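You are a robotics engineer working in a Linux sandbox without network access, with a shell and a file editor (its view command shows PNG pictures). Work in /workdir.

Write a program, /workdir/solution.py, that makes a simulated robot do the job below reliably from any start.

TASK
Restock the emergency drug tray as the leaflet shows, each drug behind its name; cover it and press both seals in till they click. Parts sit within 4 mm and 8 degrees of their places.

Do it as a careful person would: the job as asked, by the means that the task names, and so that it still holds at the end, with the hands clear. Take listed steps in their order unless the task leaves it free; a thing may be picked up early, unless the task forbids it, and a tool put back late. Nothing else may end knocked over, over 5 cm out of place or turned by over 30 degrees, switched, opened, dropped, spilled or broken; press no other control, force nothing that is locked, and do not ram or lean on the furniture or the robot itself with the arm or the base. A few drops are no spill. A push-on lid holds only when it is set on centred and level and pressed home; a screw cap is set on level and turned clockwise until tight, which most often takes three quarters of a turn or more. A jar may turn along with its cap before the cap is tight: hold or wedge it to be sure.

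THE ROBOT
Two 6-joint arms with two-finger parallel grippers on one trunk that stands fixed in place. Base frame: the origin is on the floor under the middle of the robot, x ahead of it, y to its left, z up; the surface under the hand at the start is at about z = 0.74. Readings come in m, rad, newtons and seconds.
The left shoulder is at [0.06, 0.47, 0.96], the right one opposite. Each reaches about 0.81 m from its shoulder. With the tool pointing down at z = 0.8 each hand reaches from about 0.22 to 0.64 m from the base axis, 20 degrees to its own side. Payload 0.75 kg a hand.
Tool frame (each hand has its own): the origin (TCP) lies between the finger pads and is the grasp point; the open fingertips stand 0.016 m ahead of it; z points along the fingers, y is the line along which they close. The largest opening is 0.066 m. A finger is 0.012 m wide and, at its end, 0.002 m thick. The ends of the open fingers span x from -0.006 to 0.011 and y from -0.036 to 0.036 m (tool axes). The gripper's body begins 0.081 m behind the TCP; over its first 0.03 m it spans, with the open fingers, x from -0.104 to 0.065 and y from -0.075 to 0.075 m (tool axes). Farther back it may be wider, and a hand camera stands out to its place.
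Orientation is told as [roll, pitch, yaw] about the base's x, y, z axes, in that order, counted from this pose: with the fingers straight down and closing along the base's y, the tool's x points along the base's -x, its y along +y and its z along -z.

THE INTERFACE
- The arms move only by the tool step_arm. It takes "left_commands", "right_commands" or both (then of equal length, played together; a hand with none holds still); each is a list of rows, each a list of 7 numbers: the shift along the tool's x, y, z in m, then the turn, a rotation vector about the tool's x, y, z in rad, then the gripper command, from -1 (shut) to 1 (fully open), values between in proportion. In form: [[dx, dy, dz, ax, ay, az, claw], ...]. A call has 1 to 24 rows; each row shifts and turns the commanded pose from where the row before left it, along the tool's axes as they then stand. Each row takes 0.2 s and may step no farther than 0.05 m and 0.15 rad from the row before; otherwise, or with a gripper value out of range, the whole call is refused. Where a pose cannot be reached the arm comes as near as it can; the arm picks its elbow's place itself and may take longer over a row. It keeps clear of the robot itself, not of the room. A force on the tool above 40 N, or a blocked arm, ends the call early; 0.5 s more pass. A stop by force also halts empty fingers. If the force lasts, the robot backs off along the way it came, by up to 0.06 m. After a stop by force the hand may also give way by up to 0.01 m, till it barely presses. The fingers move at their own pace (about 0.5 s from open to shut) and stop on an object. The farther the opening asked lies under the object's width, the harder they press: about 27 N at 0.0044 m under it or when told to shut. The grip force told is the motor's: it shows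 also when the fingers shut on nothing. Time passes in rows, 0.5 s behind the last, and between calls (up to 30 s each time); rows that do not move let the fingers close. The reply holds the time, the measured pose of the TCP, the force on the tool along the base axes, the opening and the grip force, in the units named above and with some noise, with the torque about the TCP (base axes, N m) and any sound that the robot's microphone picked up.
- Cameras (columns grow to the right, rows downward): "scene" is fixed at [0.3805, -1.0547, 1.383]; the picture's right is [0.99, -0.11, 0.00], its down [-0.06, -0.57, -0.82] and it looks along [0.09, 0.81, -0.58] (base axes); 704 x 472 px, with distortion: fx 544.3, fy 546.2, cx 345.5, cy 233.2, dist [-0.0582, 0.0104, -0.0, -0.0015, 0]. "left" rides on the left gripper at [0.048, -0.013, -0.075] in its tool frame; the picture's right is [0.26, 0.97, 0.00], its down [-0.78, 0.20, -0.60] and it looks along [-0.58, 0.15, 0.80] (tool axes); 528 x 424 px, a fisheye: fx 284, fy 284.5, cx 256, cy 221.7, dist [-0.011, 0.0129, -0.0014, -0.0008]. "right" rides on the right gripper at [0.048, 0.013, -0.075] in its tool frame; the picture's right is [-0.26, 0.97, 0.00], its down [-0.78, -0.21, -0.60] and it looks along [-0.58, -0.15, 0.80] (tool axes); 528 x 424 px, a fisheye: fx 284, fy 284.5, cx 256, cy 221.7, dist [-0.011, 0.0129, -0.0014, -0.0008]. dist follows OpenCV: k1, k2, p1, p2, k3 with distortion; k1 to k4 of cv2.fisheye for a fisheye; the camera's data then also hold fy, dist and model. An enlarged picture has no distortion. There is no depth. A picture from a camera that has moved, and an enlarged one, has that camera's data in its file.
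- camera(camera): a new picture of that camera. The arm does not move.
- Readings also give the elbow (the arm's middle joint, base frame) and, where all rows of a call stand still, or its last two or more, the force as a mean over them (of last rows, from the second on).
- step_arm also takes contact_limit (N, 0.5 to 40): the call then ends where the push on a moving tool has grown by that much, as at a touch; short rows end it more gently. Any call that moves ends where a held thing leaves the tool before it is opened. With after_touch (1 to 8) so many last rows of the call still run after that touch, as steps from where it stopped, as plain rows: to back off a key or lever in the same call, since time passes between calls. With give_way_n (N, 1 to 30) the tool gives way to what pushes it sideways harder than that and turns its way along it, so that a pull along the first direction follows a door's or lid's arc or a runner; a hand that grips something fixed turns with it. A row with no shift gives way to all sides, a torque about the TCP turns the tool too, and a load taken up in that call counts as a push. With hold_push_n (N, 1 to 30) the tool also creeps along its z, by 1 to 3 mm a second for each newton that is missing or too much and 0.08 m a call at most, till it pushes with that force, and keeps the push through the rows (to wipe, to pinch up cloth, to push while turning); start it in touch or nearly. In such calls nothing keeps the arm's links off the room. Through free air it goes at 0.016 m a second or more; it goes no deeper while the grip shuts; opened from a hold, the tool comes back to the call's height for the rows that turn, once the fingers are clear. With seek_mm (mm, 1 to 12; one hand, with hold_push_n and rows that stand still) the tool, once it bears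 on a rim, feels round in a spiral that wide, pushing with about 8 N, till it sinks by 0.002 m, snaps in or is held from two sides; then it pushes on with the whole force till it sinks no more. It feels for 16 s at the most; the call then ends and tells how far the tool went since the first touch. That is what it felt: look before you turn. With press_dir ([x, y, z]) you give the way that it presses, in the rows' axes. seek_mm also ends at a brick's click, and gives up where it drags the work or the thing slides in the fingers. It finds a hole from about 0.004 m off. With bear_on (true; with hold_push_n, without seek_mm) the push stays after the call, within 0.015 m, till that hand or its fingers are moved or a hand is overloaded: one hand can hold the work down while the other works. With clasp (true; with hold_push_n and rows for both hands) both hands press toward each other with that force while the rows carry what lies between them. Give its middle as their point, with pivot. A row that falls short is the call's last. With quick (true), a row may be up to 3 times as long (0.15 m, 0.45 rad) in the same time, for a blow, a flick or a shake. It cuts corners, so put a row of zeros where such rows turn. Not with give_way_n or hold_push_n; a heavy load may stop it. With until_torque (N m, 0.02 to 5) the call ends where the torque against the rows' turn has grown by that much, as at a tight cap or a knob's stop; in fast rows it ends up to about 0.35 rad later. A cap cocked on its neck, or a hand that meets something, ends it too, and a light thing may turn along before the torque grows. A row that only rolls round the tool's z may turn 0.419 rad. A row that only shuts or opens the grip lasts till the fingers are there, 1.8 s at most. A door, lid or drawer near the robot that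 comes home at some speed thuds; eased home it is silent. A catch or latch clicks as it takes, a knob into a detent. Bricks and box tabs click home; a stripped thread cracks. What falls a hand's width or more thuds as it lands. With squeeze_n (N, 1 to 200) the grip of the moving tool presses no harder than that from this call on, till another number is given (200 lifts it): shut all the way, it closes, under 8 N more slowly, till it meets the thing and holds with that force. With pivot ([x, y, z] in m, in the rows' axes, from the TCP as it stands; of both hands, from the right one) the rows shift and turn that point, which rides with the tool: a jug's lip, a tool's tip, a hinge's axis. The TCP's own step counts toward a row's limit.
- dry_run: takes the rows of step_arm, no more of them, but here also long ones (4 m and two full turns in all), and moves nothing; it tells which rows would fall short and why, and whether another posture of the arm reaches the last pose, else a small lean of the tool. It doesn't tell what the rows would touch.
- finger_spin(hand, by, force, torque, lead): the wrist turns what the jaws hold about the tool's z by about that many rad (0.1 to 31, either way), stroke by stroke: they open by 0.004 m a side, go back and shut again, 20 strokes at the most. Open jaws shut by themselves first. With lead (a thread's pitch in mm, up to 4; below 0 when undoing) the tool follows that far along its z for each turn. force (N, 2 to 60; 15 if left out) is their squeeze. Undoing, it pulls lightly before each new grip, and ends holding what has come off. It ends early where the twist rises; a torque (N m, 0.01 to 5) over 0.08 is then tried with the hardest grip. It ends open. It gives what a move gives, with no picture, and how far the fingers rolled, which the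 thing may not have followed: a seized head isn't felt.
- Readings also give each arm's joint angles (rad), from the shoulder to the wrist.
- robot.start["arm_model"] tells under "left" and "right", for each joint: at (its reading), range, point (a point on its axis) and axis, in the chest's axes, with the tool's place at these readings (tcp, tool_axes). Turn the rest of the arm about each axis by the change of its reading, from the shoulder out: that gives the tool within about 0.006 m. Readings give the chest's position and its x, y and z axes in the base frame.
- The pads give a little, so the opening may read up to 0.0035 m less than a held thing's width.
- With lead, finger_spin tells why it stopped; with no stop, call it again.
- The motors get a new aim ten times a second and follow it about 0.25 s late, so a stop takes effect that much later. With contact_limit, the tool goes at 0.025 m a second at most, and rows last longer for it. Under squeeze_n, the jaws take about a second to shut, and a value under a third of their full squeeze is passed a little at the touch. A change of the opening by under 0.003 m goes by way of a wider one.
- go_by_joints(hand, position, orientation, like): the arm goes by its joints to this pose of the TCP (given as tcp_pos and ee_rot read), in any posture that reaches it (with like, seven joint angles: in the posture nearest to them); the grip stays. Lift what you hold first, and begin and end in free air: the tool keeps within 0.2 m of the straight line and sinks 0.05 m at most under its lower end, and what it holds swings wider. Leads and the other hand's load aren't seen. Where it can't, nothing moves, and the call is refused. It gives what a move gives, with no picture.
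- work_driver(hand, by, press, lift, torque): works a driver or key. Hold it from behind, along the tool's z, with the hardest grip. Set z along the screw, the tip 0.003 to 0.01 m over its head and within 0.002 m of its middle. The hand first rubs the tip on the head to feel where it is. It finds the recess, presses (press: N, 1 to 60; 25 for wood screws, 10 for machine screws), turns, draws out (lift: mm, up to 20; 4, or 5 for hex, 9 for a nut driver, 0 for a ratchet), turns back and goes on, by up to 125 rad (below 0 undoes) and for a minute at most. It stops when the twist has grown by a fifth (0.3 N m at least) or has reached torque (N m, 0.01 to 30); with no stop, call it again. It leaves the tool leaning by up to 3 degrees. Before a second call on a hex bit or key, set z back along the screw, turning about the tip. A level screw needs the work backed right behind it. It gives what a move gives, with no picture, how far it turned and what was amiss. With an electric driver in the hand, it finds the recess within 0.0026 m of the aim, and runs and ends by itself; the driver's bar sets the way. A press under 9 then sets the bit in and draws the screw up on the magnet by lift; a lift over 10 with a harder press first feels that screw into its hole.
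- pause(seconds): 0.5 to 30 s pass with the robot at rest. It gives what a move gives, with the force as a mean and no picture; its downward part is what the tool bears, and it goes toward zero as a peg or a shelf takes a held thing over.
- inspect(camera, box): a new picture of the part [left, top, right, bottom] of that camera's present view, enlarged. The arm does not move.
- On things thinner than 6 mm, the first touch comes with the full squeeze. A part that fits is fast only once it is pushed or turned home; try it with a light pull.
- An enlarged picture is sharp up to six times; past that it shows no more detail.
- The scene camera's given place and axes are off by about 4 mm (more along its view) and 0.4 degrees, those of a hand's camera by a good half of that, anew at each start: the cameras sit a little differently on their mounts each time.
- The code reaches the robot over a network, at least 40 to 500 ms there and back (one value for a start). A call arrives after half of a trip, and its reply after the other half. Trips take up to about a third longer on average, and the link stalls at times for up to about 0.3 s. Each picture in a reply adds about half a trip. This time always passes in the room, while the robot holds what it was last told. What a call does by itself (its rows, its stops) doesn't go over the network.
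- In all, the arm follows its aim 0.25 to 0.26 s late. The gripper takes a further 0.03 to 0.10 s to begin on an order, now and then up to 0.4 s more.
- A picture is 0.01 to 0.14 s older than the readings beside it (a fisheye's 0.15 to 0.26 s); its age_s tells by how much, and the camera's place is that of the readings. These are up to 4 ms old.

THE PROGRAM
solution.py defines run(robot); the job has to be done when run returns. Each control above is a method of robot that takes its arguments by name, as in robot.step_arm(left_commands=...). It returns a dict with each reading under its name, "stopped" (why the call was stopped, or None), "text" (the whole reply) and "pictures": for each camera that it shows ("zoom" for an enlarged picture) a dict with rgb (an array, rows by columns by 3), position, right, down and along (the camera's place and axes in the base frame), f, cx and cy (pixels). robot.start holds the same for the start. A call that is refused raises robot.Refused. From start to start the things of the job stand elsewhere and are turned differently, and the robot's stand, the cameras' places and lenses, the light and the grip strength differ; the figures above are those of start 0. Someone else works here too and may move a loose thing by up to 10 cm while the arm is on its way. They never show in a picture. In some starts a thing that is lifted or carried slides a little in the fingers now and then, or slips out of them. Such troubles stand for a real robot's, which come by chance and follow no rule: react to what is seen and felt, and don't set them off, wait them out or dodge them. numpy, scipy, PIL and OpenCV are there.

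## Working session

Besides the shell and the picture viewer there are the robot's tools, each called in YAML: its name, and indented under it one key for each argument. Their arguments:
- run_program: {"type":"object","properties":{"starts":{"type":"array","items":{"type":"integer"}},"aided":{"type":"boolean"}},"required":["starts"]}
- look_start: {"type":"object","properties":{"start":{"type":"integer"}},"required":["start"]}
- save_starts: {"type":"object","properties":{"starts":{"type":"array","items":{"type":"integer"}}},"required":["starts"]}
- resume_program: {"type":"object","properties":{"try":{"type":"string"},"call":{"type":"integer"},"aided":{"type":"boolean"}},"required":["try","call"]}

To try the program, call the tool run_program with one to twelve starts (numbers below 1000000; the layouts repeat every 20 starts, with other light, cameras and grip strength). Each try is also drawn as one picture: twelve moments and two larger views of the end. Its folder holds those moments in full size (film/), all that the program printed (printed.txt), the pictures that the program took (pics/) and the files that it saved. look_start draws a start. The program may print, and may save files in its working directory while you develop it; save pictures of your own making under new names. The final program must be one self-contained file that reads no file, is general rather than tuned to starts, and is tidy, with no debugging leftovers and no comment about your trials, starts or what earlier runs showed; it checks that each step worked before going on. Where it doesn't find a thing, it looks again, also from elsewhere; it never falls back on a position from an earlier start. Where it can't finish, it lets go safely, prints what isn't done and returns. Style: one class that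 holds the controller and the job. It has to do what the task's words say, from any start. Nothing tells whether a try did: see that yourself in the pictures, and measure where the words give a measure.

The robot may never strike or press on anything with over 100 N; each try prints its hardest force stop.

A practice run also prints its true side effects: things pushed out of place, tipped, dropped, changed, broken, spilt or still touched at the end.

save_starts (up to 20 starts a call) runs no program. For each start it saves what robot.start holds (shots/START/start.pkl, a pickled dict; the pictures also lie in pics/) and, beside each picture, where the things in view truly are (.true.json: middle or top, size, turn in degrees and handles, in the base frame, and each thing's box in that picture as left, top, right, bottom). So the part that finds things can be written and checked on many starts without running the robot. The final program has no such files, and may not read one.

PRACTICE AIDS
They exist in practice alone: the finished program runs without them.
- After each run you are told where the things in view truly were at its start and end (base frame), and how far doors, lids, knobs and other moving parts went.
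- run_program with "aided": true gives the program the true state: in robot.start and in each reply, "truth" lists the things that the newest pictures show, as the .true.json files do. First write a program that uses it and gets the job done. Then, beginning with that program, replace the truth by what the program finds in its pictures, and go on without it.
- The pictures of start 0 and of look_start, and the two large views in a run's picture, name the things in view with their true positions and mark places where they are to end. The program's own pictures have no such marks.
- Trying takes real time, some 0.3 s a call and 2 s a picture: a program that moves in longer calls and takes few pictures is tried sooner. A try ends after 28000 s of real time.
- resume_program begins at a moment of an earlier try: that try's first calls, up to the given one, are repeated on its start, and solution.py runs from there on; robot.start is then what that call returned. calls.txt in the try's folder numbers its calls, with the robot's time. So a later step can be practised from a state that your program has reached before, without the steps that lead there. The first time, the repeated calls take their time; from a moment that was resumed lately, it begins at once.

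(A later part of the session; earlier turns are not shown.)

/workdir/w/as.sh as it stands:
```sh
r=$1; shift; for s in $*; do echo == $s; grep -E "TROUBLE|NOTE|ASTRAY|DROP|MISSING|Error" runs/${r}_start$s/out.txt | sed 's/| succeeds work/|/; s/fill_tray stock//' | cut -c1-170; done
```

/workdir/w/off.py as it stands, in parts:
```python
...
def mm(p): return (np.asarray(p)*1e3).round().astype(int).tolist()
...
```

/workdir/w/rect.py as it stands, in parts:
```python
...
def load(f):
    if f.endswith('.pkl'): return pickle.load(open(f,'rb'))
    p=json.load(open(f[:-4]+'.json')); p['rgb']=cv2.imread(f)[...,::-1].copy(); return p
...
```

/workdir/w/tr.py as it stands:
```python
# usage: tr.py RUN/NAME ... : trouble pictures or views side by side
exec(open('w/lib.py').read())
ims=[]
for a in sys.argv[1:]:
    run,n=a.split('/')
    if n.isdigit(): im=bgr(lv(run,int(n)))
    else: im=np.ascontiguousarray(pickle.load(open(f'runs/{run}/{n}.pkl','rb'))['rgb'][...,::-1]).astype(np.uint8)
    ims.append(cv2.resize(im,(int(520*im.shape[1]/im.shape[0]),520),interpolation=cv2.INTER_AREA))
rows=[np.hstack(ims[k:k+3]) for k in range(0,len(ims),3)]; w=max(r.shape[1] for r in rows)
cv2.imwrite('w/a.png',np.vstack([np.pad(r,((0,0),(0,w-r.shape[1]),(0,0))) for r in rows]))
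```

run_program:
  starts: [58,59,61,62,63,64,65,66,67,68,69,70]

```text
start 58: the program ran to its end; ended at 843 s after 504 calls; force stops 0; side effects: none; picture: runs/027_start58/film.png
truly, at the start (base frame, m): emergency drug tray middle [0.48, -0.244, 0.757], turned -91.0 degrees; adrenaline vial middle [0.383, -0.026, 0.772], turned -115.0 degrees; adrenaline vial middle [0.328, 0.028, 0.772], turned -78.0 degrees; adrenaline vial middle [0.438, 0.082, 0.772], turned -91.0 degrees; atropine vial middle [0.383, 0.136, 0.772], turned -104.0 degrees; atropine vial middle [0.438, -0.026, 0.772], turned -67.0 degrees; atropine vial middle [0.328, 0.136, 0.772], turned -80.0 degrees; naloxone vial middle [0.383, 0.082, 0.772], turned -93.0 degrees; naloxone vial middle [0.438, 0.028, 0.772], turned -106.0 degrees; amiodarone vial middle [0.328, -0.026, 0.772], turned -69.0 degrees; amiodarone vial middle [0.438, 0.136, 0.772], turned -82.0 degrees; lidocaine vial middle [0.328, 0.082, 0.772], turned -95.0 degrees; lidocaine vial middle [0.383, 0.028, 0.772], turned -108.0 degrees; glucose vial middle [0.503, 0.127, 0.782], turned -98.0 degrees; calcium carton middle [0.573, 0.125, 0.779], turned -85.0 degrees; glucose vial middle [0.503, 0.052, 0.782], turned -78.0 degrees
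truly, at the end (base frame, m): emergency drug tray middle [0.48, -0.244, 0.757], turned -91.0 degrees; adrenaline vial middle [0.425, -0.138, 0.78], turned -115.0 degrees; adrenaline vial middle [0.425, -0.18, 0.78], turned -69.0 degrees; adrenaline vial middle [0.425, -0.222, 0.78], turned -70.0 degrees; atropine vial middle [0.423, -0.347, 0.78], turned -105.0 degrees; atropine vial middle [0.424, -0.264, 0.78], turned -57.0 degrees; atropine vial middle [0.424, -0.306, 0.78], turned -70.0 degrees; naloxone vial middle [0.477, -0.139, 0.78], turned -104.0 degrees; naloxone vial middle [0.477, -0.181, 0.78], turned -107.0 degrees; amiodarone vial middle [0.477, -0.222, 0.78], turned -59.0 degrees; amiodarone vial middle [0.476, -0.265, 0.78], turned -73.0 degrees; lidocaine vial middle [0.475, -0.306, 0.78], turned -96.0 degrees; lidocaine vial middle [0.475, -0.349, 0.78], turned -108.0 degrees; glucose vial middle [0.537, -0.21, 0.79], turned -98.0 degrees; calcium carton middle [0.536, -0.279, 0.787], turned -91.0 degrees; glucose vial middle [0.539, -0.146, 0.79], turned -68.0 degrees
The tray is stocked, covered and sealed.

start 59: the program ran to its end; ended at 963 s after 555 calls; force stops 0; side effects: none; picture: runs/027_start59/film.png
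truly, at the start (base frame, m): emergency drug tray middle [0.467, -0.269, 0.757], turned -89.0 degrees; adrenaline vial middle [0.383, -0.026, 0.772], turned -115.0 degrees; adrenaline vial middle [0.328, 0.028, 0.772], turned -78.0 degrees; adrenaline vial middle [0.438, 0.082, 0.772], turned -91.0 degrees; atropine vial middle [0.383, 0.136, 0.772], turned -104.0 degrees; atropine vial middle [0.438, -0.026, 0.772], turned -67.0 degrees; atropine vial middle [0.328, 0.136, 0.772], turned -80.0 degrees; naloxone vial middle [0.383, 0.082, 0.772], turned -93.0 degrees; naloxone vial middle [0.438, 0.028, 0.772], turned -106.0 degrees; amiodarone vial middle [0.328, -0.026, 0.772], turned -69.0 degrees; amiodarone vial middle [0.438, 0.136, 0.772], turned -82.0 degrees; lidocaine vial middle [0.328, 0.082, 0.772], turned -95.0 degrees; lidocaine vial middle [0.383, 0.028, 0.772], turned -108.0 degrees; glucose vial middle [0.503, 0.127, 0.782], turned -98.0 degrees; calcium carton middle [0.573, 0.125, 0.779], turned -85.0 degrees; glucose vial middle [0.503, 0.052, 0.782], turned -78.0 degrees
truly, at the end (base frame, m): emergency drug tray middle [0.467, -0.269, 0.757], turned -89.0 degrees; adrenaline vial middle [0.409, -0.207, 0.78], turned -94.0 degrees; adrenaline vial middle [0.41, -0.165, 0.78], turned -77.0 degrees; adrenaline vial middle [0.41, -0.25, 0.78], turned -70.0 degrees; atropine vial middle [0.414, -0.375, 0.78], turned -104.0 degrees; atropine vial middle [0.411, -0.29, 0.78], turned -46.0 degrees; atropine vial middle [0.412, -0.334, 0.78], turned -79.0 degrees; naloxone vial middle [0.463, -0.206, 0.78], turned -128.0 degrees; naloxone vial middle [0.461, -0.164, 0.78], turned -115.0 degrees; amiodarone vial middle [0.462, -0.248, 0.78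], turned -71.0 degrees; amiodarone vial middle [0.463, -0.29, 0.78], turned -72.0 degrees; lidocaine vial middle [0.464, -0.331, 0.78], turned -90.0 degrees; lidocaine vial middle [0.464, -0.373, 0.78], turned -95.0 degrees; glucose vial middle [0.523, -0.234, 0.79], turned -103.0 degrees; calcium carton middle [0.524, -0.301, 0.787], turned -89.0 degrees; glucose vial middle [0.522, -0.169, 0.79], turned -77.0 degrees
Trouble: the glucose slipped out of the fingers
The tray is stocked, covered and sealed.

start 61: the program ran to its end; ended at 907 s after 517 calls; force stops 0; side effects: none; picture: runs/027_start61/film.png
truly, at the start (base frame, m): emergency drug tray middle [0.475, -0.274, 0.757], turned -87.0 degrees; adrenaline vial middle [0.383, -0.026, 0.772], turned -115.0 degrees; adrenaline vial middle [0.328, 0.028, 0.772], turned -78.0 degrees; adrenaline vial middle [0.438, 0.082, 0.772], turned -91.0 degrees; atropine vial middle [0.383, 0.136, 0.772], turned -104.0 degrees; atropine vial middle [0.438, -0.026, 0.772], turned -67.0 degrees; atropine vial middle [0.328, 0.136, 0.772], turned -80.0 degrees; naloxone vial middle [0.383, 0.082, 0.772], turned -93.0 degrees; naloxone vial middle [0.438, 0.028, 0.772], turned -106.0 degrees; amiodarone vial middle [0.328, -0.026, 0.772], turned -69.0 degrees; amiodarone vial middle [0.438, 0.136, 0.772], turned -82.0 degrees; lidocaine vial middle [0.328, 0.082, 0.772], turned -95.0 degrees; lidocaine vial middle [0.383, 0.028, 0.772], turned -108.0 degrees; glucose vial middle [0.503, 0.127, 0.782], turned -98.0 degrees; calcium carton middle [0.573, 0.125, 0.779], turned -85.0 degrees; glucose vial middle [0.503, 0.052, 0.782], turned -78.0 degrees
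truly, at the end (base frame, m): emergency drug tray middle [0.475, -0.274, 0.757], turned -87.0 degrees; adrenaline vial middle [0.413, -0.173, 0.78], turned -111.0 degrees; adrenaline vial middle [0.415, -0.214, 0.78], turned -69.0 degrees; adrenaline vial middle [0.417, -0.256, 0.78], turned -67.0 degrees; atropine vial middle [0.425, -0.382, 0.78], turned -101.0 degrees; atropine vial middle [0.421, -0.297, 0.78], turned -52.0 degrees; atropine vial middle [0.423, -0.34, 0.78], turned -76.0 degrees; naloxone vial middle [0.467, -0.211, 0.78], turned -99.0 degrees; naloxone vial middle [0.464, -0.169, 0.78], turned -121.0 degrees; amiodarone vial middle [0.47, -0.253, 0.78], turned -69.0 degrees; amiodarone vial middle [0.472, -0.294, 0.78], turned -70.0 degrees; lidocaine vial middle [0.475, -0.337, 0.78], turned -91.0 degrees; lidocaine vial middle [0.477, -0.38, 0.78], turned -94.0 degrees; glucose vial middle [0.529, -0.237, 0.79], turned -94.0 degrees; calcium carton middle [0.533, -0.304, 0.787], turned -87.0 degrees; glucose vial middle [0.526, -0.174, 0.79], turned -76.0 degrees
The tray is stocked, covered and sealed.

start 62: the program ran to its end; ended at 893 s after 544 calls; force stops 0; side effects: none; picture: runs/027_start62/film.png
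truly, at the start (base frame, m): emergency drug tray middle [0.499, -0.261, 0.757], turned -90.0 degrees; adrenaline vial middle [0.383, -0.026, 0.772], turned -115.0 degrees; adrenaline vial middle [0.328, 0.028, 0.772], turned -78.0 degrees; adrenaline vial middle [0.438, 0.082, 0.772], turned -91.0 degrees; atropine vial middle [0.383, 0.136, 0.772], turned -104.0 degrees; atropine vial middle [0.438, -0.026, 0.772], turned -67.0 degrees; atropine vial middle [0.328, 0.136, 0.772], turned -80.0 degrees; naloxone vial middle [0.383, 0.082, 0.772], turned -93.0 degrees; naloxone vial middle [0.438, 0.028, 0.772], turned -106.0 degrees; amiodarone vial middle [0.328, -0.026, 0.772], turned -69.0 degrees; amiodarone vial middle [0.438, 0.136, 0.772], turned -82.0 degrees; lidocaine vial middle [0.328, 0.082, 0.772], turned -95.0 degrees; lidocaine vial middle [0.383, 0.028, 0.772], turned -108.0 degrees; glucose vial middle [0.503, 0.127, 0.782], turned -98.0 degrees; calcium carton middle [0.573, 0.125, 0.779], turned -85.0 degrees; glucose vial middle [0.503, 0.052, 0.782], turned -78.0 degrees
truly, at the end (base frame, m): emergency drug tray middle [0.499, -0.261, 0.757], turned -90.0 degrees; adrenaline vial middle [0.443, -0.157, 0.78], turned -115.0 degrees; adrenaline vial middle [0.443, -0.197, 0.78], turned -68.0 degrees; adrenaline vial middle [0.444, -0.241, 0.78], turned -71.0 degrees; atropine vial middle [0.443, -0.365, 0.78], turned -104.0 degrees; atropine vial middle [0.444, -0.282, 0.78], turned -57.0 degrees; atropine vial middle [0.444, -0.323, 0.78], turned -70.0 degrees; naloxone vial middle [0.496, -0.198, 0.78], turned -93.0 degrees; naloxone vial middle [0.495, -0.156, 0.78], turned -126.0 degrees; amiodarone vial middle [0.496, -0.24, 0.78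], turned -69.0 degrees; amiodarone vial middle [0.496, -0.282, 0.78], turned -74.0 degrees; lidocaine vial middle [0.495, -0.324, 0.78], turned -95.0 degrees; lidocaine vial middle [0.495, -0.365, 0.78], turned -98.0 degrees; glucose vial middle [0.556, -0.227, 0.79], turned -98.0 degrees; calcium carton middle [0.556, -0.296, 0.787], turned -91.0 degrees; glucose vial middle [0.556, -0.163, 0.79], turned -77.0 degrees
Trouble: the seal cannot be put in its place as it is held
The tray is stocked, covered and sealed.

start 63: the program ran to its end; ended at 1162 s after 606 calls; force stops 0; side effects: none; picture: runs/027_start63/film.png
truly, at the start (base frame, m): emergency drug tray middle [0.459, -0.256, 0.757], turned -94.0 degrees; adrenaline vial middle [0.383, -0.026, 0.772], turned -115.0 degrees; adrenaline vial middle [0.328, 0.028, 0.772], turned -78.0 degrees; adrenaline vial middle [0.438, 0.082, 0.772], turned -91.0 degrees; atropine vial middle [0.383, 0.136, 0.772], turned -104.0 degrees; atropine vial middle [0.438, -0.026, 0.772], turned -67.0 degrees; atropine vial middle [0.328, 0.136, 0.772], turned -80.0 degrees; naloxone vial middle [0.383, 0.082, 0.772], turned -93.0 degrees; naloxone vial middle [0.438, 0.028, 0.772], turned -106.0 degrees; amiodarone vial middle [0.328, -0.026, 0.772], turned -69.0 degrees; amiodarone vial middle [0.438, 0.136, 0.772], turned -82.0 degrees; lidocaine vial middle [0.328, 0.082, 0.772], turned -95.0 degrees; lidocaine vial middle [0.383, 0.028, 0.772], turned -108.0 degrees; glucose vial middle [0.503, 0.127, 0.782], turned -98.0 degrees; calcium carton middle [0.573, 0.125, 0.779], turned -85.0 degrees; glucose vial middle [0.503, 0.052, 0.782], turned -78.0 degrees
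truly, at the end (base frame, m): emergency drug tray middle [0.459, -0.256, 0.757], turned -94.0 degrees; adrenaline vial middle [0.406, -0.189, 0.78], turned -98.0 degrees; adrenaline vial middle [0.41, -0.148, 0.78], turned -82.0 degrees; adrenaline vial middle [0.403, -0.231, 0.78], turned -64.0 degrees; atropine vial middle [0.395, -0.356, 0.78], turned -107.0 degrees; atropine vial middle [0.401, -0.273, 0.78], turned -50.0 degrees; atropine vial middle [0.398, -0.315, 0.78], turned -73.0 degrees; naloxone vial middle [0.458, -0.193, 0.78], turned -96.0 degrees; naloxone vial middle [0.461, -0.15, 0.78], turned -119.0 degrees; amiodarone vial middle [0.455, -0.234, 0.78], turned -72.0 degrees; amiodarone vial middle [0.452, -0.276, 0.78], turned -78.0 degrees; lidocaine vial middle [0.45, -0.318, 0.78], turned -98.0 degrees; lidocaine vial middle [0.447, -0.36, 0.78], turned -4.0 degrees; glucose vial middle [0.517, -0.226, 0.79], turned -101.0 degrees; calcium carton middle [0.514, -0.293, 0.787], turned -94.0 degrees; glucose vial middle [0.521, -0.161, 0.79], turned -79.0 degrees
Trouble: not every drug sits in its pocket
The tray is stocked, covered and sealed.

start 64: the program ran to its end; ended at 940 s after 506 calls; force stops 0; side effects: none; picture: runs/027_start64/film.png
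truly, at the start (base frame, m): emergency drug tray middle [0.479, -0.244, 0.757], turned -88.0 degrees; adrenaline vial middle [0.383, -0.026, 0.772], turned -115.0 degrees; adrenaline vial middle [0.328, 0.028, 0.772], turned -78.0 degrees; adrenaline vial middle [0.438, 0.082, 0.772], turned -91.0 degrees; atropine vial middle [0.383, 0.136, 0.772], turned -104.0 degrees; atropine vial middle [0.438, -0.026, 0.772], turned -67.0 degrees; atropine vial middle [0.328, 0.136, 0.772], turned -80.0 degrees; naloxone vial middle [0.383, 0.082, 0.772], turned -93.0 degrees; naloxone vial middle [0.438, 0.028, 0.772], turned -106.0 degrees; amiodarone vial middle [0.328, -0.026, 0.772], turned -69.0 degrees; amiodarone vial middle [0.438, 0.136, 0.772], turned -82.0 degrees; lidocaine vial middle [0.328, 0.082, 0.772], turned -95.0 degrees; lidocaine vial middle [0.383, 0.028, 0.772], turned -108.0 degrees; glucose vial middle [0.503, 0.127, 0.782], turned -98.0 degrees; calcium carton middle [0.573, 0.125, 0.779], turned -85.0 degrees; glucose vial middle [0.503, 0.052, 0.782], turned -78.0 degrees
truly, at the end (base frame, m): emergency drug tray middle [0.478, -0.244, 0.757], turned -88.0 degrees; adrenaline vial middle [0.418, -0.141, 0.78], turned -114.0 degrees; adrenaline vial middle [0.42, -0.183, 0.78], turned -69.0 degrees; adrenaline vial middle [0.421, -0.225, 0.78], turned -69.0 degrees; atropine vial middle [0.425, -0.35, 0.78], turned -103.0 degrees; atropine vial middle [0.423, -0.266, 0.78], turned -55.0 degrees; atropine vial middle [0.424, -0.31, 0.78], turned -79.0 degrees; naloxone vial middle [0.472, -0.181, 0.78], turned -94.0 degrees; naloxone vial middle [0.47, -0.139, 0.78], turned -105.0 degrees; amiodarone vial middle [0.473, -0.222, 0.78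], turned -58.0 degrees; amiodarone vial middle [0.475, -0.265, 0.78], turned -80.0 degrees; lidocaine vial middle [0.476, -0.307, 0.78], turned -94.0 degrees; lidocaine vial middle [0.477, -0.349, 0.78], turned -85.0 degrees; glucose vial middle [0.533, -0.209, 0.79], turned -85.0 degrees; calcium carton middle [0.536, -0.276, 0.787], turned -88.0 degrees; glucose vial middle [0.531, -0.144, 0.79], turned -76.0 degrees
Trouble: the glucose is no longer where it was
The tray is stocked, covered and sealed.

start 65: the program ran to its end; ended at 883 s after 507 calls; force stops 0; side effects: none; picture: runs/027_start65/film.png
truly, at the start (base frame, m): emergency drug tray middle [0.447, -0.264, 0.757], turned -76.0 degrees; adrenaline vial middle [0.383, -0.026, 0.772], turned -115.0 degrees; adrenaline vial middle [0.328, 0.028, 0.772], turned -78.0 degrees; adrenaline vial middle [0.438, 0.082, 0.772], turned -91.0 degrees; atropine vial middle [0.383, 0.136, 0.772], turned -104.0 degrees; atropine vial middle [0.438, -0.026, 0.772], turned -67.0 degrees; atropine vial middle [0.328, 0.136, 0.772], turned -80.0 degrees; naloxone vial middle [0.383, 0.082, 0.772], turned -93.0 degrees; naloxone vial middle [0.438, 0.028, 0.772], turned -106.0 degrees; amiodarone vial middle [0.328, -0.026, 0.772], turned -69.0 degrees; amiodarone vial middle [0.438, 0.136, 0.772], turned -82.0 degrees; lidocaine vial middle [0.328, 0.082, 0.772], turned -95.0 degrees; lidocaine vial middle [0.383, 0.028, 0.772], turned -108.0 degrees; glucose vial middle [0.503, 0.127, 0.782], turned -98.0 degrees; calcium carton middle [0.573, 0.125, 0.779], turned -85.0 degrees; glucose vial middle [0.503, 0.052, 0.782], turned -78.0 degrees
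truly, at the end (base frame, m): emergency drug tray middle [0.447, -0.264, 0.757], turned -76.0 degrees; adrenaline vial middle [0.367, -0.177, 0.78], turned -102.0 degrees; adrenaline vial middle [0.377, -0.218, 0.78], turned -55.0 degrees; adrenaline vial middle [0.387, -0.259, 0.78], turned -68.0 degrees; atropine vial middle [0.418, -0.379, 0.78], turned -92.0 degrees; atropine vial middle [0.399, -0.299, 0.78], turned -43.0 degrees; atropine vial middle [0.408, -0.34, 0.78], turned -65.0 degrees; naloxone vial middle [0.428, -0.205, 0.78], turned -80.0 degrees; naloxone vial middle [0.416, -0.163, 0.78], turned -112.0 degrees; amiodarone vial middle [0.438, -0.245, 0.78], turned -55.0 degrees; amiodarone vial middle [0.447, -0.286, 0.78], turned -50.0 degrees; lidocaine vial middle [0.459, -0.326, 0.78], turned -76.0 degrees; lidocaine vial middle [0.469, -0.367, 0.78], turned -97.0 degrees; glucose vial middle [0.493, -0.218, 0.79], turned -84.0 degrees; calcium carton middle [0.51, -0.283, 0.787], turned -76.0 degrees; glucose vial middle [0.478, -0.156, 0.79], turned -64.0 degrees
The tray is stocked, covered and sealed.

start 66: the program ran to its end; ended at 901 s after 541 calls; force stops 0; side effects: none; picture: runs/027_start66/film.png
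truly, at the start (base frame, m): emergency drug tray middle [0.46, -0.252, 0.757], turned -90.0 degrees; adrenaline vial middle [0.383, -0.026, 0.772], turned -115.0 degrees; adrenaline vial middle [0.328, 0.028, 0.772], turned -78.0 degrees; adrenaline vial middle [0.438, 0.082, 0.772], turned -91.0 degrees; atropine vial middle [0.383, 0.136, 0.772], turned -104.0 degrees; atropine vial middle [0.438, -0.026, 0.772], turned -67.0 degrees; atropine vial middle [0.328, 0.136, 0.772], turned -80.0 degrees; naloxone vial middle [0.383, 0.082, 0.772], turned -93.0 degrees; naloxone vial middle [0.438, 0.028, 0.772], turned -106.0 degrees; amiodarone vial middle [0.328, -0.026, 0.772], turned -69.0 degrees; amiodarone vial middle [0.438, 0.136, 0.772], turned -82.0 degrees; lidocaine vial middle [0.328, 0.082, 0.772], turned -95.0 degrees; lidocaine vial middle [0.383, 0.028, 0.772], turned -108.0 degrees; glucose vial middle [0.503, 0.127, 0.782], turned -98.0 degrees; calcium carton middle [0.573, 0.125, 0.779], turned -85.0 degrees; glucose vial middle [0.503, 0.052, 0.782], turned -78.0 degrees
truly, at the end (base frame, m): emergency drug tray middle [0.46, -0.252, 0.757], turned -90.0 degrees; adrenaline vial middle [0.403, -0.147, 0.78], turned -115.0 degrees; adrenaline vial middle [0.403, -0.189, 0.78], turned -68.0 degrees; adrenaline vial middle [0.404, -0.23, 0.78], turned -71.0 degrees; atropine vial middle [0.405, -0.356, 0.78], turned -104.0 degrees; atropine vial middle [0.404, -0.272, 0.78], turned -47.0 degrees; atropine vial middle [0.405, -0.314, 0.78], turned -80.0 degrees; naloxone vial middle [0.455, -0.189, 0.78], turned -122.0 degrees; naloxone vial middle [0.455, -0.147, 0.78], turned -115.0 degrees; amiodarone vial middle [0.456, -0.232, 0.78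], turned -70.0 degrees; amiodarone vial middle [0.457, -0.274, 0.78], turned -74.0 degrees; lidocaine vial middle [0.457, -0.315, 0.78], turned -94.0 degrees; lidocaine vial middle [0.456, -0.357, 0.78], turned -107.0 degrees; glucose vial middle [0.517, -0.219, 0.79], turned -98.0 degrees; calcium carton middle [0.516, -0.285, 0.787], turned -90.0 degrees; glucose vial middle [0.517, -0.155, 0.79], turned -80.0 degrees
The tray is stocked, covered and sealed.

start 67: the program ran to its end; ended at 958 s after 493 calls; force stops 0; side effects: none; picture: runs/027_start67/film.png
truly, at the start (base frame, m): emergency drug tray middle [0.464, -0.252, 0.757], turned -88.0 degrees; adrenaline vial middle [0.383, -0.026, 0.772], turned -115.0 degrees; adrenaline vial middle [0.328, 0.028, 0.772], turned -78.0 degrees; adrenaline vial middle [0.438, 0.082, 0.772], turned -91.0 degrees; atropine vial middle [0.383, 0.136, 0.772], turned -104.0 degrees; atropine vial middle [0.438, -0.026, 0.772], turned -67.0 degrees; atropine vial middle [0.328, 0.136, 0.772], turned -80.0 degrees; naloxone vial middle [0.383, 0.082, 0.772], turned -93.0 degrees; naloxone vial middle [0.438, 0.028, 0.772], turned -106.0 degrees; amiodarone vial middle [0.328, -0.026, 0.772], turned -69.0 degrees; amiodarone vial middle [0.438, 0.136, 0.772], turned -82.0 degrees; lidocaine vial middle [0.328, 0.082, 0.772], turned -95.0 degrees; lidocaine vial middle [0.383, 0.028, 0.772], turned -108.0 degrees; glucose vial middle [0.503, 0.127, 0.782], turned -98.0 degrees; calcium carton middle [0.573, 0.125, 0.779], turned -85.0 degrees; glucose vial middle [0.503, 0.052, 0.782], turned -78.0 degrees
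truly, at the end (base frame, m): emergency drug tray middle [0.464, -0.252, 0.757], turned -88.0 degrees; adrenaline vial middle [0.405, -0.149, 0.78], turned -112.0 degrees; adrenaline vial middle [0.406, -0.192, 0.78], turned -66.0 degrees; adrenaline vial middle [0.407, -0.233, 0.78], turned -68.0 degrees; atropine vial middle [0.411, -0.359, 0.78], turned -102.0 degrees; atropine vial middle [0.408, -0.274, 0.78], turned -55.0 degrees; atropine vial middle [0.411, -0.317, 0.78], turned -78.0 degrees; naloxone vial middle [0.458, -0.19, 0.78], turned -91.0 degrees; naloxone vial middle [0.456, -0.147, 0.78], turned -103.0 degrees; amiodarone vial middle [0.46, -0.231, 0.78], turned -67.0 degrees; amiodarone vial middle [0.46, -0.274, 0.78], turned -60.0 degrees; lidocaine vial middle [0.462, -0.315, 0.78], turned -92.0 degrees; lidocaine vial middle [0.464, -0.358, 0.78], turned -95.0 degrees; glucose vial middle [0.519, -0.217, 0.79], turned -95.0 degrees; calcium carton middle [0.522, -0.284, 0.787], turned -89.0 degrees; glucose vial middle [0.517, -0.152, 0.79], turned -64.0 degrees
The tray is stocked, covered and sealed.

start 68: the program ran to its end; ended at 953 s after 540 calls; force stops 0; side effects: none; picture: runs/027_start68/film.png
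truly, at the start (base frame, m): emergency drug tray middle [0.451, -0.27, 0.757], turned -92.0 degrees; adrenaline vial middle [0.383, -0.026, 0.772], turned -115.0 degrees; adrenaline vial middle [0.328, 0.028, 0.772], turned -78.0 degrees; adrenaline vial middle [0.438, 0.082, 0.772], turned -91.0 degrees; atropine vial middle [0.383, 0.136, 0.772], turned -104.0 degrees; atropine vial middle [0.438, -0.026, 0.772], turned -67.0 degrees; atropine vial middle [0.328, 0.136, 0.772], turned -80.0 degrees; naloxone vial middle [0.383, 0.082, 0.772], turned -93.0 degrees; naloxone vial middle [0.438, 0.028, 0.772], turned -106.0 degrees; amiodarone vial middle [0.328, -0.026, 0.772], turned -69.0 degrees; amiodarone vial middle [0.438, 0.136, 0.772], turned -82.0 degrees; lidocaine vial middle [0.328, 0.082, 0.772], turned -95.0 degrees; lidocaine vial middle [0.383, 0.028, 0.772], turned -108.0 degrees; glucose vial middle [0.503, 0.127, 0.782], turned -98.0 degrees; calcium carton middle [0.573, 0.125, 0.779], turned -85.0 degrees; glucose vial middle [0.503, 0.052, 0.782], turned -78.0 degrees
truly, at the end (base frame, m): emergency drug tray middle [0.451, -0.27, 0.757], turned -92.0 degrees; adrenaline vial middle [0.398, -0.204, 0.78], turned -98.0 degrees; adrenaline vial middle [0.401, -0.162, 0.78], turned -80.0 degrees; adrenaline vial middle [0.396, -0.246, 0.78], turned -74.0 degrees; atropine vial middle [0.391, -0.371, 0.78], turned -111.0 degrees; atropine vial middle [0.395, -0.288, 0.78], turned -50.0 degrees; atropine vial middle [0.393, -0.33, 0.78], turned -73.0 degrees; naloxone vial middle [0.451, -0.165, 0.78], turned -106.0 degrees; naloxone vial middle [0.45, -0.206, 0.78], turned -98.0 degrees; amiodarone vial middle [0.449, -0.248, 0.78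], turned -62.0 degrees; amiodarone vial middle [0.447, -0.29, 0.78], turned -78.0 degrees; lidocaine vial middle [0.445, -0.332, 0.78], turned -88.0 degrees; lidocaine vial middle [0.443, -0.375, 0.78], turned -87.0 degrees; glucose vial middle [0.509, -0.238, 0.79], turned -105.0 degrees; calcium carton middle [0.507, -0.306, 0.787], turned -92.0 degrees; glucose vial middle [0.513, -0.175, 0.79], turned -67.0 degrees
The tray is stocked, covered and sealed.

start 69: the program ran to its end; ended at 898 s after 492 calls; force stops 0; side effects: none; picture: runs/027_start69/film.png
truly, at the start (base frame, m): emergency drug tray middle [0.453, -0.245, 0.757], turned -92.0 degrees; adrenaline vial middle [0.383, -0.026, 0.772], turned -115.0 degrees; adrenaline vial middle [0.328, 0.028, 0.772], turned -78.0 degrees; adrenaline vial middle [0.438, 0.082, 0.772], turned -91.0 degrees; atropine vial middle [0.383, 0.136, 0.772], turned -104.0 degrees; atropine vial middle [0.438, -0.026, 0.772], turned -67.0 degrees; atropine vial middle [0.328, 0.136, 0.772], turned -80.0 degrees; naloxone vial middle [0.383, 0.082, 0.772], turned -93.0 degrees; naloxone vial middle [0.438, 0.028, 0.772], turned -106.0 degrees; amiodarone vial middle [0.328, -0.026, 0.772], turned -69.0 degrees; amiodarone vial middle [0.438, 0.136, 0.772], turned -82.0 degrees; lidocaine vial middle [0.328, 0.082, 0.772], turned -95.0 degrees; lidocaine vial middle [0.383, 0.028, 0.772], turned -108.0 degrees; glucose vial middle [0.503, 0.127, 0.782], turned -98.0 degrees; calcium carton middle [0.573, 0.125, 0.779], turned -85.0 degrees; glucose vial middle [0.503, 0.052, 0.782], turned -78.0 degrees
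truly, at the end (base frame, m): emergency drug tray middle [0.452, -0.245, 0.757], turned -92.0 degrees; adrenaline vial middle [0.398, -0.18, 0.78], turned -98.0 degrees; adrenaline vial middle [0.399, -0.138, 0.78], turned -81.0 degrees; adrenaline vial middle [0.398, -0.223, 0.78], turned -67.0 degrees; atropine vial middle [0.393, -0.347, 0.78], turned -96.0 degrees; atropine vial middle [0.395, -0.264, 0.78], turned -59.0 degrees; atropine vial middle [0.394, -0.306, 0.78], turned -73.0 degrees; naloxone vial middle [0.45, -0.182, 0.78], turned -96.0 degrees; naloxone vial middle [0.451, -0.139, 0.78], turned -109.0 degrees; amiodarone vial middle [0.449, -0.223, 0.78], turned -62.0 degrees; amiodarone vial middle [0.447, -0.265, 0.78], turned -75.0 degrees; lidocaine vial middle [0.446, -0.308, 0.78], turned -98.0 degrees; lidocaine vial middle [0.444, -0.349, 0.78], turned -100.0 degrees; glucose vial middle [0.51, -0.213, 0.79], turned -100.0 degrees; calcium carton middle [0.508, -0.28, 0.787], turned -92.0 degrees; glucose vial middle [0.512, -0.149, 0.79], turned -70.0 degrees
The tray is stocked, covered and sealed.

start 70: the program ran to its end; ended at 724 s after 378 calls; force stops 0; side effects: crash vial8 on the floor; picture: runs/027_start70/film.png
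truly, at the start (base frame, m): emergency drug tray middle [0.488, -0.281, 0.757], turned -88.0 degrees; adrenaline vial middle [0.383, -0.026, 0.772], turned -115.0 degrees; adrenaline vial middle [0.328, 0.028, 0.772], turned -78.0 degrees; adrenaline vial middle [0.438, 0.082, 0.772], turned -91.0 degrees; atropine vial middle [0.383, 0.136, 0.772], turned -104.0 degrees; atropine vial middle [0.438, -0.026, 0.772], turned -67.0 degrees; atropine vial middle [0.328, 0.136, 0.772], turned -80.0 degrees; naloxone vial middle [0.383, 0.082, 0.772], turned -93.0 degrees; naloxone vial middle [0.438, 0.028, 0.772], turned -106.0 degrees; amiodarone vial middle [0.328, -0.026, 0.772], turned -69.0 degrees; amiodarone vial middle [0.438, 0.136, 0.772], turned -82.0 degrees; lidocaine vial middle [0.328, 0.082, 0.772], turned -95.0 degrees; lidocaine vial middle [0.383, 0.028, 0.772], turned -108.0 degrees; glucose vial middle [0.503, 0.127, 0.782], turned -98.0 degrees; calcium carton middle [0.573, 0.125, 0.779], turned -85.0 degrees; glucose vial middle [0.503, 0.052, 0.782], turned -78.0 degrees
truly, at the end (base frame, m): emergency drug tray middle [0.488, -0.281, 0.757], turned -88.0 degrees; adrenaline vial middle [0.382, -0.027, 0.772], turned -115.0 degrees; adrenaline vial middle [0.327, 0.027, 0.772], turned -78.0 degrees; adrenaline vial middle [0.437, 0.082, 0.772], turned -91.0 degrees; atropine vial middle [0.382, 0.135, 0.772], turned -104.0 degrees; atropine vial middle [0.437, -0.026, 0.772], turned -67.0 degrees; atropine vial middle [0.327, 0.135, 0.772], turned -80.0 degrees; naloxone vial middle [0.481, -0.219, 0.78], turned -91.0 degrees; naloxone vial middle [0.481, -0.175, 0.78], turned -108.0 degrees; amiodarone vial middle [0.375, 0.085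, 0.012], turned -56.0 degrees; amiodarone vial middle [0.483, -0.261, 0.78], turned -72.0 degrees; lidocaine vial middle [0.327, 0.081, 0.772], turned -95.0 degrees; lidocaine vial middle [0.382, 0.027, 0.772], turned -108.0 degrees; glucose vial middle [0.543, -0.246, 0.79], turned -96.0 degrees; calcium carton middle [0.546, -0.313, 0.787], turned -88.0 degrees; glucose vial middle [0.541, -0.182, 0.79], turned -76.0 degrees
Trouble: the amiodarone slipped out of the fingers
Trouble: the amiodarone is no longer where it was
Trouble: no amiodarone is to be seen
Trouble: the amiodarone is no longer where it was
Trouble: no amiodarone is to be seen
Trouble: no amiodarone is to be seen
Trouble: the amiodarone is no longer where it was
Trouble: no amiodarone is to be seen
Not done: 1 x stock amiodarone, 2 x stock lidocaine, 3 x stock adrenaline, 3 x stock atropine, 1 x cover the tray, 2 x press in a seal.
```

```bash
cd /workdir && sh w/as.sh 027 59 62 63 64 70; grep -B7 -m1 "TROUBLE" runs/027_start70/out.txt | cut -c1-220; cat runs/027_start70/printed.txt | head -5
```

```text
== 59
[ 55 t103 v16] NOTE stopped in row 6 (left hand): the held thing left the tool; the commanded pose is now the measured one ['stopped in row 6 (left hand): the held thing 
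[ 55 t103 v16] TROUBLE the glucose slipped out of the fingers |  fetch move_on set_down travel rise go play
[519 t900 v88] NOTE None ['heard: snap']
[551 t956 v93] NOTE None ['heard: snap']
== 62
[470 t771 v79] TROUBLE the seal cannot be put in its place as it is held | put_seal insert easiest
[508 t832 v85] NOTE None ['heard: snap']
[540 t886 v90] NOTE None ['heard: snap']
== 63
[409 t743 v71] TROUBLE not every drug sits in its pocket | fill_tray
[442 t811 v86]   ASTRAY look lidocaine True [ 439.3 -354.3  785.4] lean 83 head 155 worth 23 [-0.7 -1.5  1. ] [-2.  -1.6  0.2]
[442 t811 v86] ASTRAY lidocaine [ 439.3 -354.3  785.4] lean 83 head 155 worth 23
[448 t859 v88]   ASTRAY look lidocaine True [ 439.7 -354.1  784.9] lean 84 head 154 worth 33 [-0.2  0.1 -0.3] [ 0.9  1.4 -0.1]
[453 t869 v88] seize ASTRAY right lidocaine [ 462.9 -365.6  782.2] tilt 0.21 head -0.47 gap 22.8 moved [-0.1 -0.4 -0.4]
[461 t886 v89]   ASTRAY set down [304.3 -67.  752. ] lean 90 tilt 0.25 head 1.65
[463 t896 v90]   ASTRAY look lidocaine True [306.4 -92.1 752. ] lean 88 head -87 worth 17 [ 0.9  0.6 -0.8] [ 1.2 -2.1  0. ]
[467 t906 v90] seize ASTRAY right lidocaine [304.8 -66.1 751.1] tilt 0.77 head 1.64 gap 22.5 moved [ 1.6  0.3 -0.2]
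[475 t920 v91]   ASTRAY set down [ 304.5 -170.1  740. ] lean 0 tilt -0.79 head 1.57
[570 t1094 v109] NOTE None ['heard: snap']
[602 t1154 v114] NOTE None ['heard: snap']
== 64
[ 64 t129 v18] TROUBLE the glucose is no longer where it was |  fetch pick look_again
[474 t879 v85] NOTE None ['heard: snap']
[502 t932 v90] NOTE None ['heard: snap']
== 70
[211 t390 v37] TROUBLE the amiodarone slipped out of the fingers |  insert travel rise go play
[213 t393 v37] NOTE None ['heard: thud, thud']
[242 t451 v51] TROUBLE the amiodarone is no longer where it was | succeeds look_again
[243 t451 v51] MISSING ['amiodarone']
[283 t526 v57] TROUBLE no amiodarone is to be seen |  fetch
[314 t590 v71] TROUBLE the amiodarone is no longer where it was | succeeds look_again
[315 t590 v71] MISSING ['amiodarone']
[315 t590 v71] TROUBLE no amiodarone is to be seen |  fetch
[344 t639 v84] MISSING ['amiodarone']
[344 t639 v84] TROUBLE no amiodarone is to be seen |  fetch
[375 t718 v98] TROUBLE the amiodarone is no longer where it was | succeeds look_again
[376 t718 v98] MISSING ['amiodarone']
[376 t718 v98] TROUBLE no amiodarone is to be seen |  fetch
[198 t367 v36]   home [1.1 2.1 2.4] [-0.6  0.5  0.2]
[199 t368 v36]   glide [0.1 0.2 0.8] F [2.3, 1.9, 1.9]
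[199 t368 v36] inserted naloxone head 0.9
[200 t369 v36]   glide [0.5 0.3 1.2] F [2.1, 0.9, 3.6]
[207 t384 v37]   home [ 2.4 -1.3  0.4] [1.3 0.2 0. ]
[208 t385 v37]   glide [ 1.7 -1.2  0.1] F [0.8, 1.1, 2.8]
[209 t386 v37] seize right amiodarone [331.3 -21.6 747.8] tilt 0.3 head 0.87 gap 22.6 moved [ 0.3 -0.1 -0.2]
[211 t390 v37] TROUBLE the amiodarone slipped out of the fingers | succeeds work fill_tray stock insert travel rise go play
Trouble: the amiodarone slipped out of the fingers
Trouble: the amiodarone is no longer where it was
Trouble: no amiodarone is to be seen
Trouble: the amiodarone is no longer where it was
Trouble: no amiodarone is to be seen
```

View /workdir/runs/027_start70/film.png

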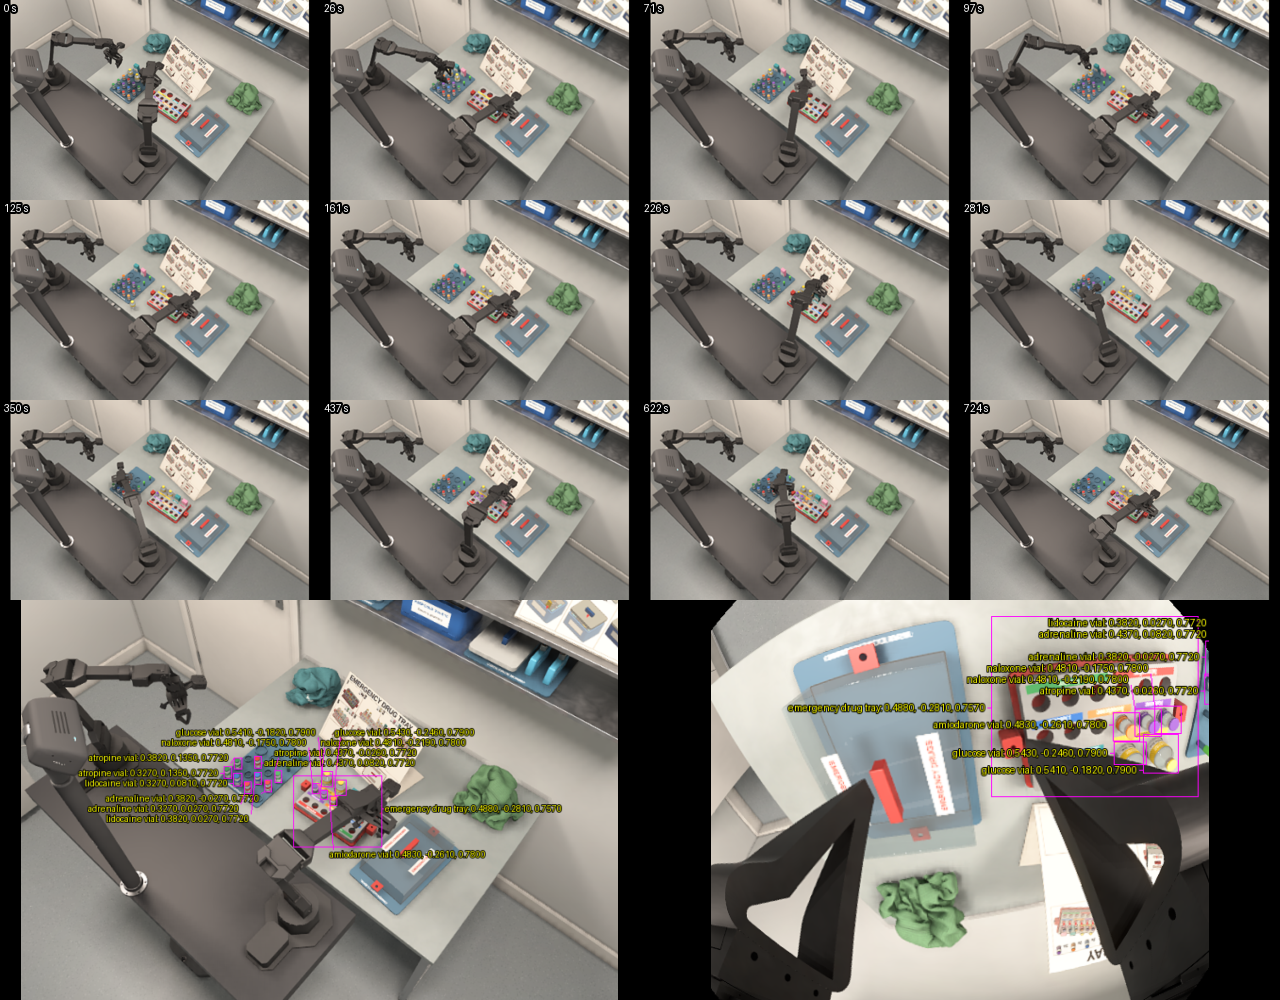

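```bash
cd /workdir && cat > w/t13.py <<'E'
exec(open('w/off.py').read())
run,a,b,side=sys.argv[1],int(sys.argv[2]),int(sys.argv[3]),sys.argv[4]
for l in pickle.load(open(f'runs/{run}/log.pkl','rb')):
    if a<=l['call']<=b: print(l['call'],round(l['t'],1),mm(l[side]['tool'][:3,3]),'open',round(l[side+'_opening']*1e3,1),'grip',l[side+'_finger_force'],l[side+'_contact_force'],l['stopped'])
E
python3 w/t13.py 027_start70 208 213 right; python3 w/t13.py 027_start59 52 56 left; grep -n "seize.*lidoc" runs/027_start63/out.txt | cut -c1-150; awk '/seize.*lidoc/{c++} c>=2 && c<=3' runs/027_start63/out.txt | head -40 | cut -c1-200
```

```text
208 385.1 [333, -23, 793] open 36.6 grip 0.1 [0.8, 1.1, 2.8] None
209 386.3 [333, -23, 793] open 22.6 grip 24.1 [-0.2, 0.8, 5.2] None
210 387.6 [334, -25, 804] open 22.6 grip 23.6 [-1.8, -1.7, -4.0] None
211 389.7 [335, -25, 888] open 0.1 grip 18.9 [2.0, 3.1, -2.1] None
213 392.6 [410, -225, 968] open 65.8 grip 0.1 [5.9, 4.2, 0.0] None
52 97.9 [501, 123, 802] open 55.0 grip 0.1 [1.4, -0.7, 2.7] None
53 99.5 [502, 123, 801] open 40.9 grip 33.2 [-0.5, 1.1, 4.5] None
54 100.7 [501, 124, 810] open 40.9 grip 32.8 [0.0, 0.9, -5.9] None
55 103.3 [499, 122, 896] open 0.0 grip 26.1 [-2.3, 2.6, -0.6] stopped in row 6 (left hand): the held thing left the tool; the commanded pose is now the measured one
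120:[257 t472 v45] seize right lidocaine [325.2  82.3 746.6] tilt 0.3 head 1.05 gap 22.2 moved [ 0.2  0.1 -0.2]
131:[275 t504 v48] seize right lidocaine [380.3  28.9 746.9] tilt 0.15 head 0.87 gap 22.4 moved [ 0.5 -0.8 -2.8]
218:[453 t869 v88] seize ASTRAY right lidocaine [ 462.9 -365.6  782.2] tilt 0.21 head -0.47 gap 22.8 moved [-0.1 -0.4 -0.4]
224:[467 t906 v90] seize ASTRAY right lidocaine [304.8 -66.1 751.1] tilt 0.77 head 1.64 gap 22.5 moved [ 1.6  0.3 -0.2]
229:[481 t932 v92] seize right lidocaine [ 303.4 -170.4  741.3] tilt 0.15 head 0.7 gap 22.0 moved [-0.   0.  -0.2]
[275 t504 v48] seize right lidocaine [380.3  28.9 746.9] tilt 0.15 head 0.87 gap 22.4 moved [ 0.5 -0.8 -2.8]
[279 t511 v49]   load 1 69 0.82 [-1.   0.7 -0.5] [0.2 0.2 0. ]
[279 t511 v49]   tray 323 0.99 [ 0.2 -0.   0.4] [ 0.1  0.1 -0. ]
[281 t514 v50]   load 1 67 0.82 [-0. -0.  0.] [-0.  0.  0.]
[281 t514 v50]   tray 184 0.97 [-0.1  0.1 -0.1] [-0. -0.  0.]
[282 t517 v50]   home [-0.4 -0.4 -0.8]
[283 t518 v50]   glide [-0.2  0.7 -0.8] F [1.5, 0.0, 1.3]
[283 t518 v50] inserted lidocaine head 0.81
[284 t519 v50]   glide [-0.   1.4  0.4] F [1.4, -0.4, 3.5]
[290 t533 v51]   home [-0.5  0.2 -0.2]
[291 t535 v51]   glide [-1.5 -0.1  1. ] F [1.0, 1.7, 2.9]
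[292 t536 v51] seize right adrenaline [325.6  28.5 747. ] tilt 0.23 head 0.7 gap 22.3 moved [ 1.  -1.1 -0.6]
[296 t542 v52]   load 1 69 0.84 [-0.5  0.8 -0.8] [0.5 0.1 0. ]
[296 t542 v52]   tray 246 0.99 [-0.4 -0.4  0.6] [ 0.1 -0.  -0. ]
[298 t545 v53]   load 1 65 0.76 [0.  0.  0.1] [ 0.1 -0.1  0. ]
[298 t545 v53]   tray 156 0.99 [-0.2 -0.1  0.2] [0. 0. 0.]
[302 t553 v53]   home [-1.2  1.3  0.7] [-1.5  0.6 -1. ] [-1.3  0.8  0.8] [ 0.9 -0.1  0.4]
[303 t554 v53]   glide [ 1.2 -0.6  1. ] F [0.5, 1.1, 2.7]
[303 t554 v53] inserted adrenaline head 0.63
[304 t556 v53]   glide [ 0.8 -0.8  0.5] F [-0.8, 1.1, 3.5]
[310 t568 v54]   home [-0.5 -0.6  0.1]
[311 t569 v54]   glide [-0.7 -2.  -0.2] F [0.0, 0.8, 2.2]
[312 t570 v54] seize right adrenaline [381.7 -24.7 746.8] tilt 0.29 head 0.52 gap 22.3 moved [-0.1  0.4 -0.4]
[316 t576 v55]   load 1 70 0.84 [-0.3  0.4 -0.5] [0.6 0.2 0. ]
[316 t576 v55]   tray 257 0.98 [0.3 0.1 0.2] [ 0.1  0.  -0. ]
[318 t579 v56]   load 1 62 0.77 [0.1 0.  0.1] [ 0.2 -0.1 -0. ]
[318 t579 v56]   tray 196 0.99 [0.1 0.1 0.3] [ 0. -0. -0.]
[321 t586 v56]   home [ 1.1 -1.5  0.6] [ 0.4 -1.8 -0.8] [ 0.5 -0.5  0. ]
[322 t587 v56]   glide [-0.1  0.2  0.3] F [1.0, 1.8, 1.9]
[322 t587 v56] inserted adrenaline head 0.81
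[323 t589 v56]   glide [-0.1  1.3  0.9] F [0.2, -0.8, 3.9]
[330 t602 v57]   home [-0.3  1.9  1.8] [-0.6 -1.  -1.5]
[331 t603 v57]   glide [-0.6 -1.4 -0.5] F [0.6, 1.6, 1.7]
[332 t604 v57] seize right adrenaline [435.6  83.6 747.2] tilt 0.53 head 0.87 gap 22.2 moved [ 0.2 -0.2 -0.9]
[336 t611 v58]   load 1 69 0.78 [-0.5  0.1 -0.8] [0.4 0.7 0. ]
[336 t611 v58]   tray 282 0.99 [ 0.2 -0.1  0. ] [0.  0.1 0. ]
[338 t614 v59]   load 37 62 0.7 [ 0.2 -0.1  0.2] [ 0.1 -0.2  0. ]
[338 t614 v59]   tray 170 0.97 [0.1 0.2 0.2] [ 0. -0.  0.]
[340 t619 v59]   home [ 0.  -1.2  1.1] [-0.3 -0.2 -0.7]
[341 t620 v59]   glide [-0.   0.1  0.1] F [1.7, 0.9, 1.9]
```

```bash
cd /workdir && python3 w/tr.py 027_start63/50 027_start63/52 027_start63/55 027_start63/61 027_start63/64 027_start63/69; python3 w/t13.py 027_start63 282 287 right; grep -E "atropine|check|sits" runs/027_start63/out.txt | head -12 | cut -c1-250
```

```text
282 516.6 [449, -360, 819] open 22.4 grip 33.2 [2.3, -0.9, 2.7] None
283 517.8 [449, -359, 809] open 22.4 grip 33.1 [1.5, 0.0, 1.3] None
284 519.1 [449, -359, 797] open 22.4 grip 33.3 [1.4, -0.4, 3.5] None
285 520.3 [447, -359, 795] open 30.6 grip 0.2 [-2.3, -0.9, 2.1] None
286 522.0 [446, -357, 857] open 30.6 grip 0.0 [-2.1, -1.3, -5.1] None
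287 529.2 [326, 28, 859] open 37.4 grip 0.1 [-5.5, -10.0, 0.1] None
[352 t641 v60] seize right atropine [437.  -25.1 746.6] tilt 0.22 head 0.53 gap 22.6 moved [ 0.2 -0.6 -0.7]
[360 t654 v62] inserted atropine head 0.81
[370 t674 v63] seize right atropine [324.6 135.4 746.6] tilt 0.45 head 1.05 gap 22.3 moved [ 0.5 -1.1 -0.9]
[380 t692 v65] inserted atropine head 1.16
[391 t712 v66] seize right atropine [379.7 136.  746.5] tilt 0.6 head 1.05 gap 22.4 moved [ 0.1 -0.3 -0.5]
[400 t730 v68] inserted atropine head 0.99
[409 t743 v71] check 15 views 3
[409 t743 v71]   sits gl121/0.85/1.8 gl115/0.81/2.1 ca69/1.00/1.0 ma37/0.80/3.3 na82/0.80/1.1 na82/0.80/1.1 am79/0.77/1.7 am78/0.76/1.0 li79/0.87/2.1 li11/0.11/7.4! ad44/0.88/2.4 ad50/1.00/1.9 ad90/0.88/1.3 at79/0.82/2.0 at65/0.80/1.6 at70/0.80/1.5 g
[409 t743 v71] TROUBLE not every drug sits in its pocket | succeeds work fill_tray
[412 t747 v72] check 15 views 1
[412 t747 v72]   sits gl113/0.80/1.8 gl107/0.75/2.2 ca68/0.99/1.0 ma38/0.83/3.3 na83/0.81/1.1 na80/0.78/1.1 am77/0.75/1.6 am82/0.79/0.9 li84/0.88/1.8 li10/0.10/7.4! ad44/0.88/2.4 ad49/0.98/1.9 ad92/0.90/1.5 at79/0.81/2.0 at74/0.84/1.5 at69/0.78/1.6
[497 t958 v95] check 16 views 1
```

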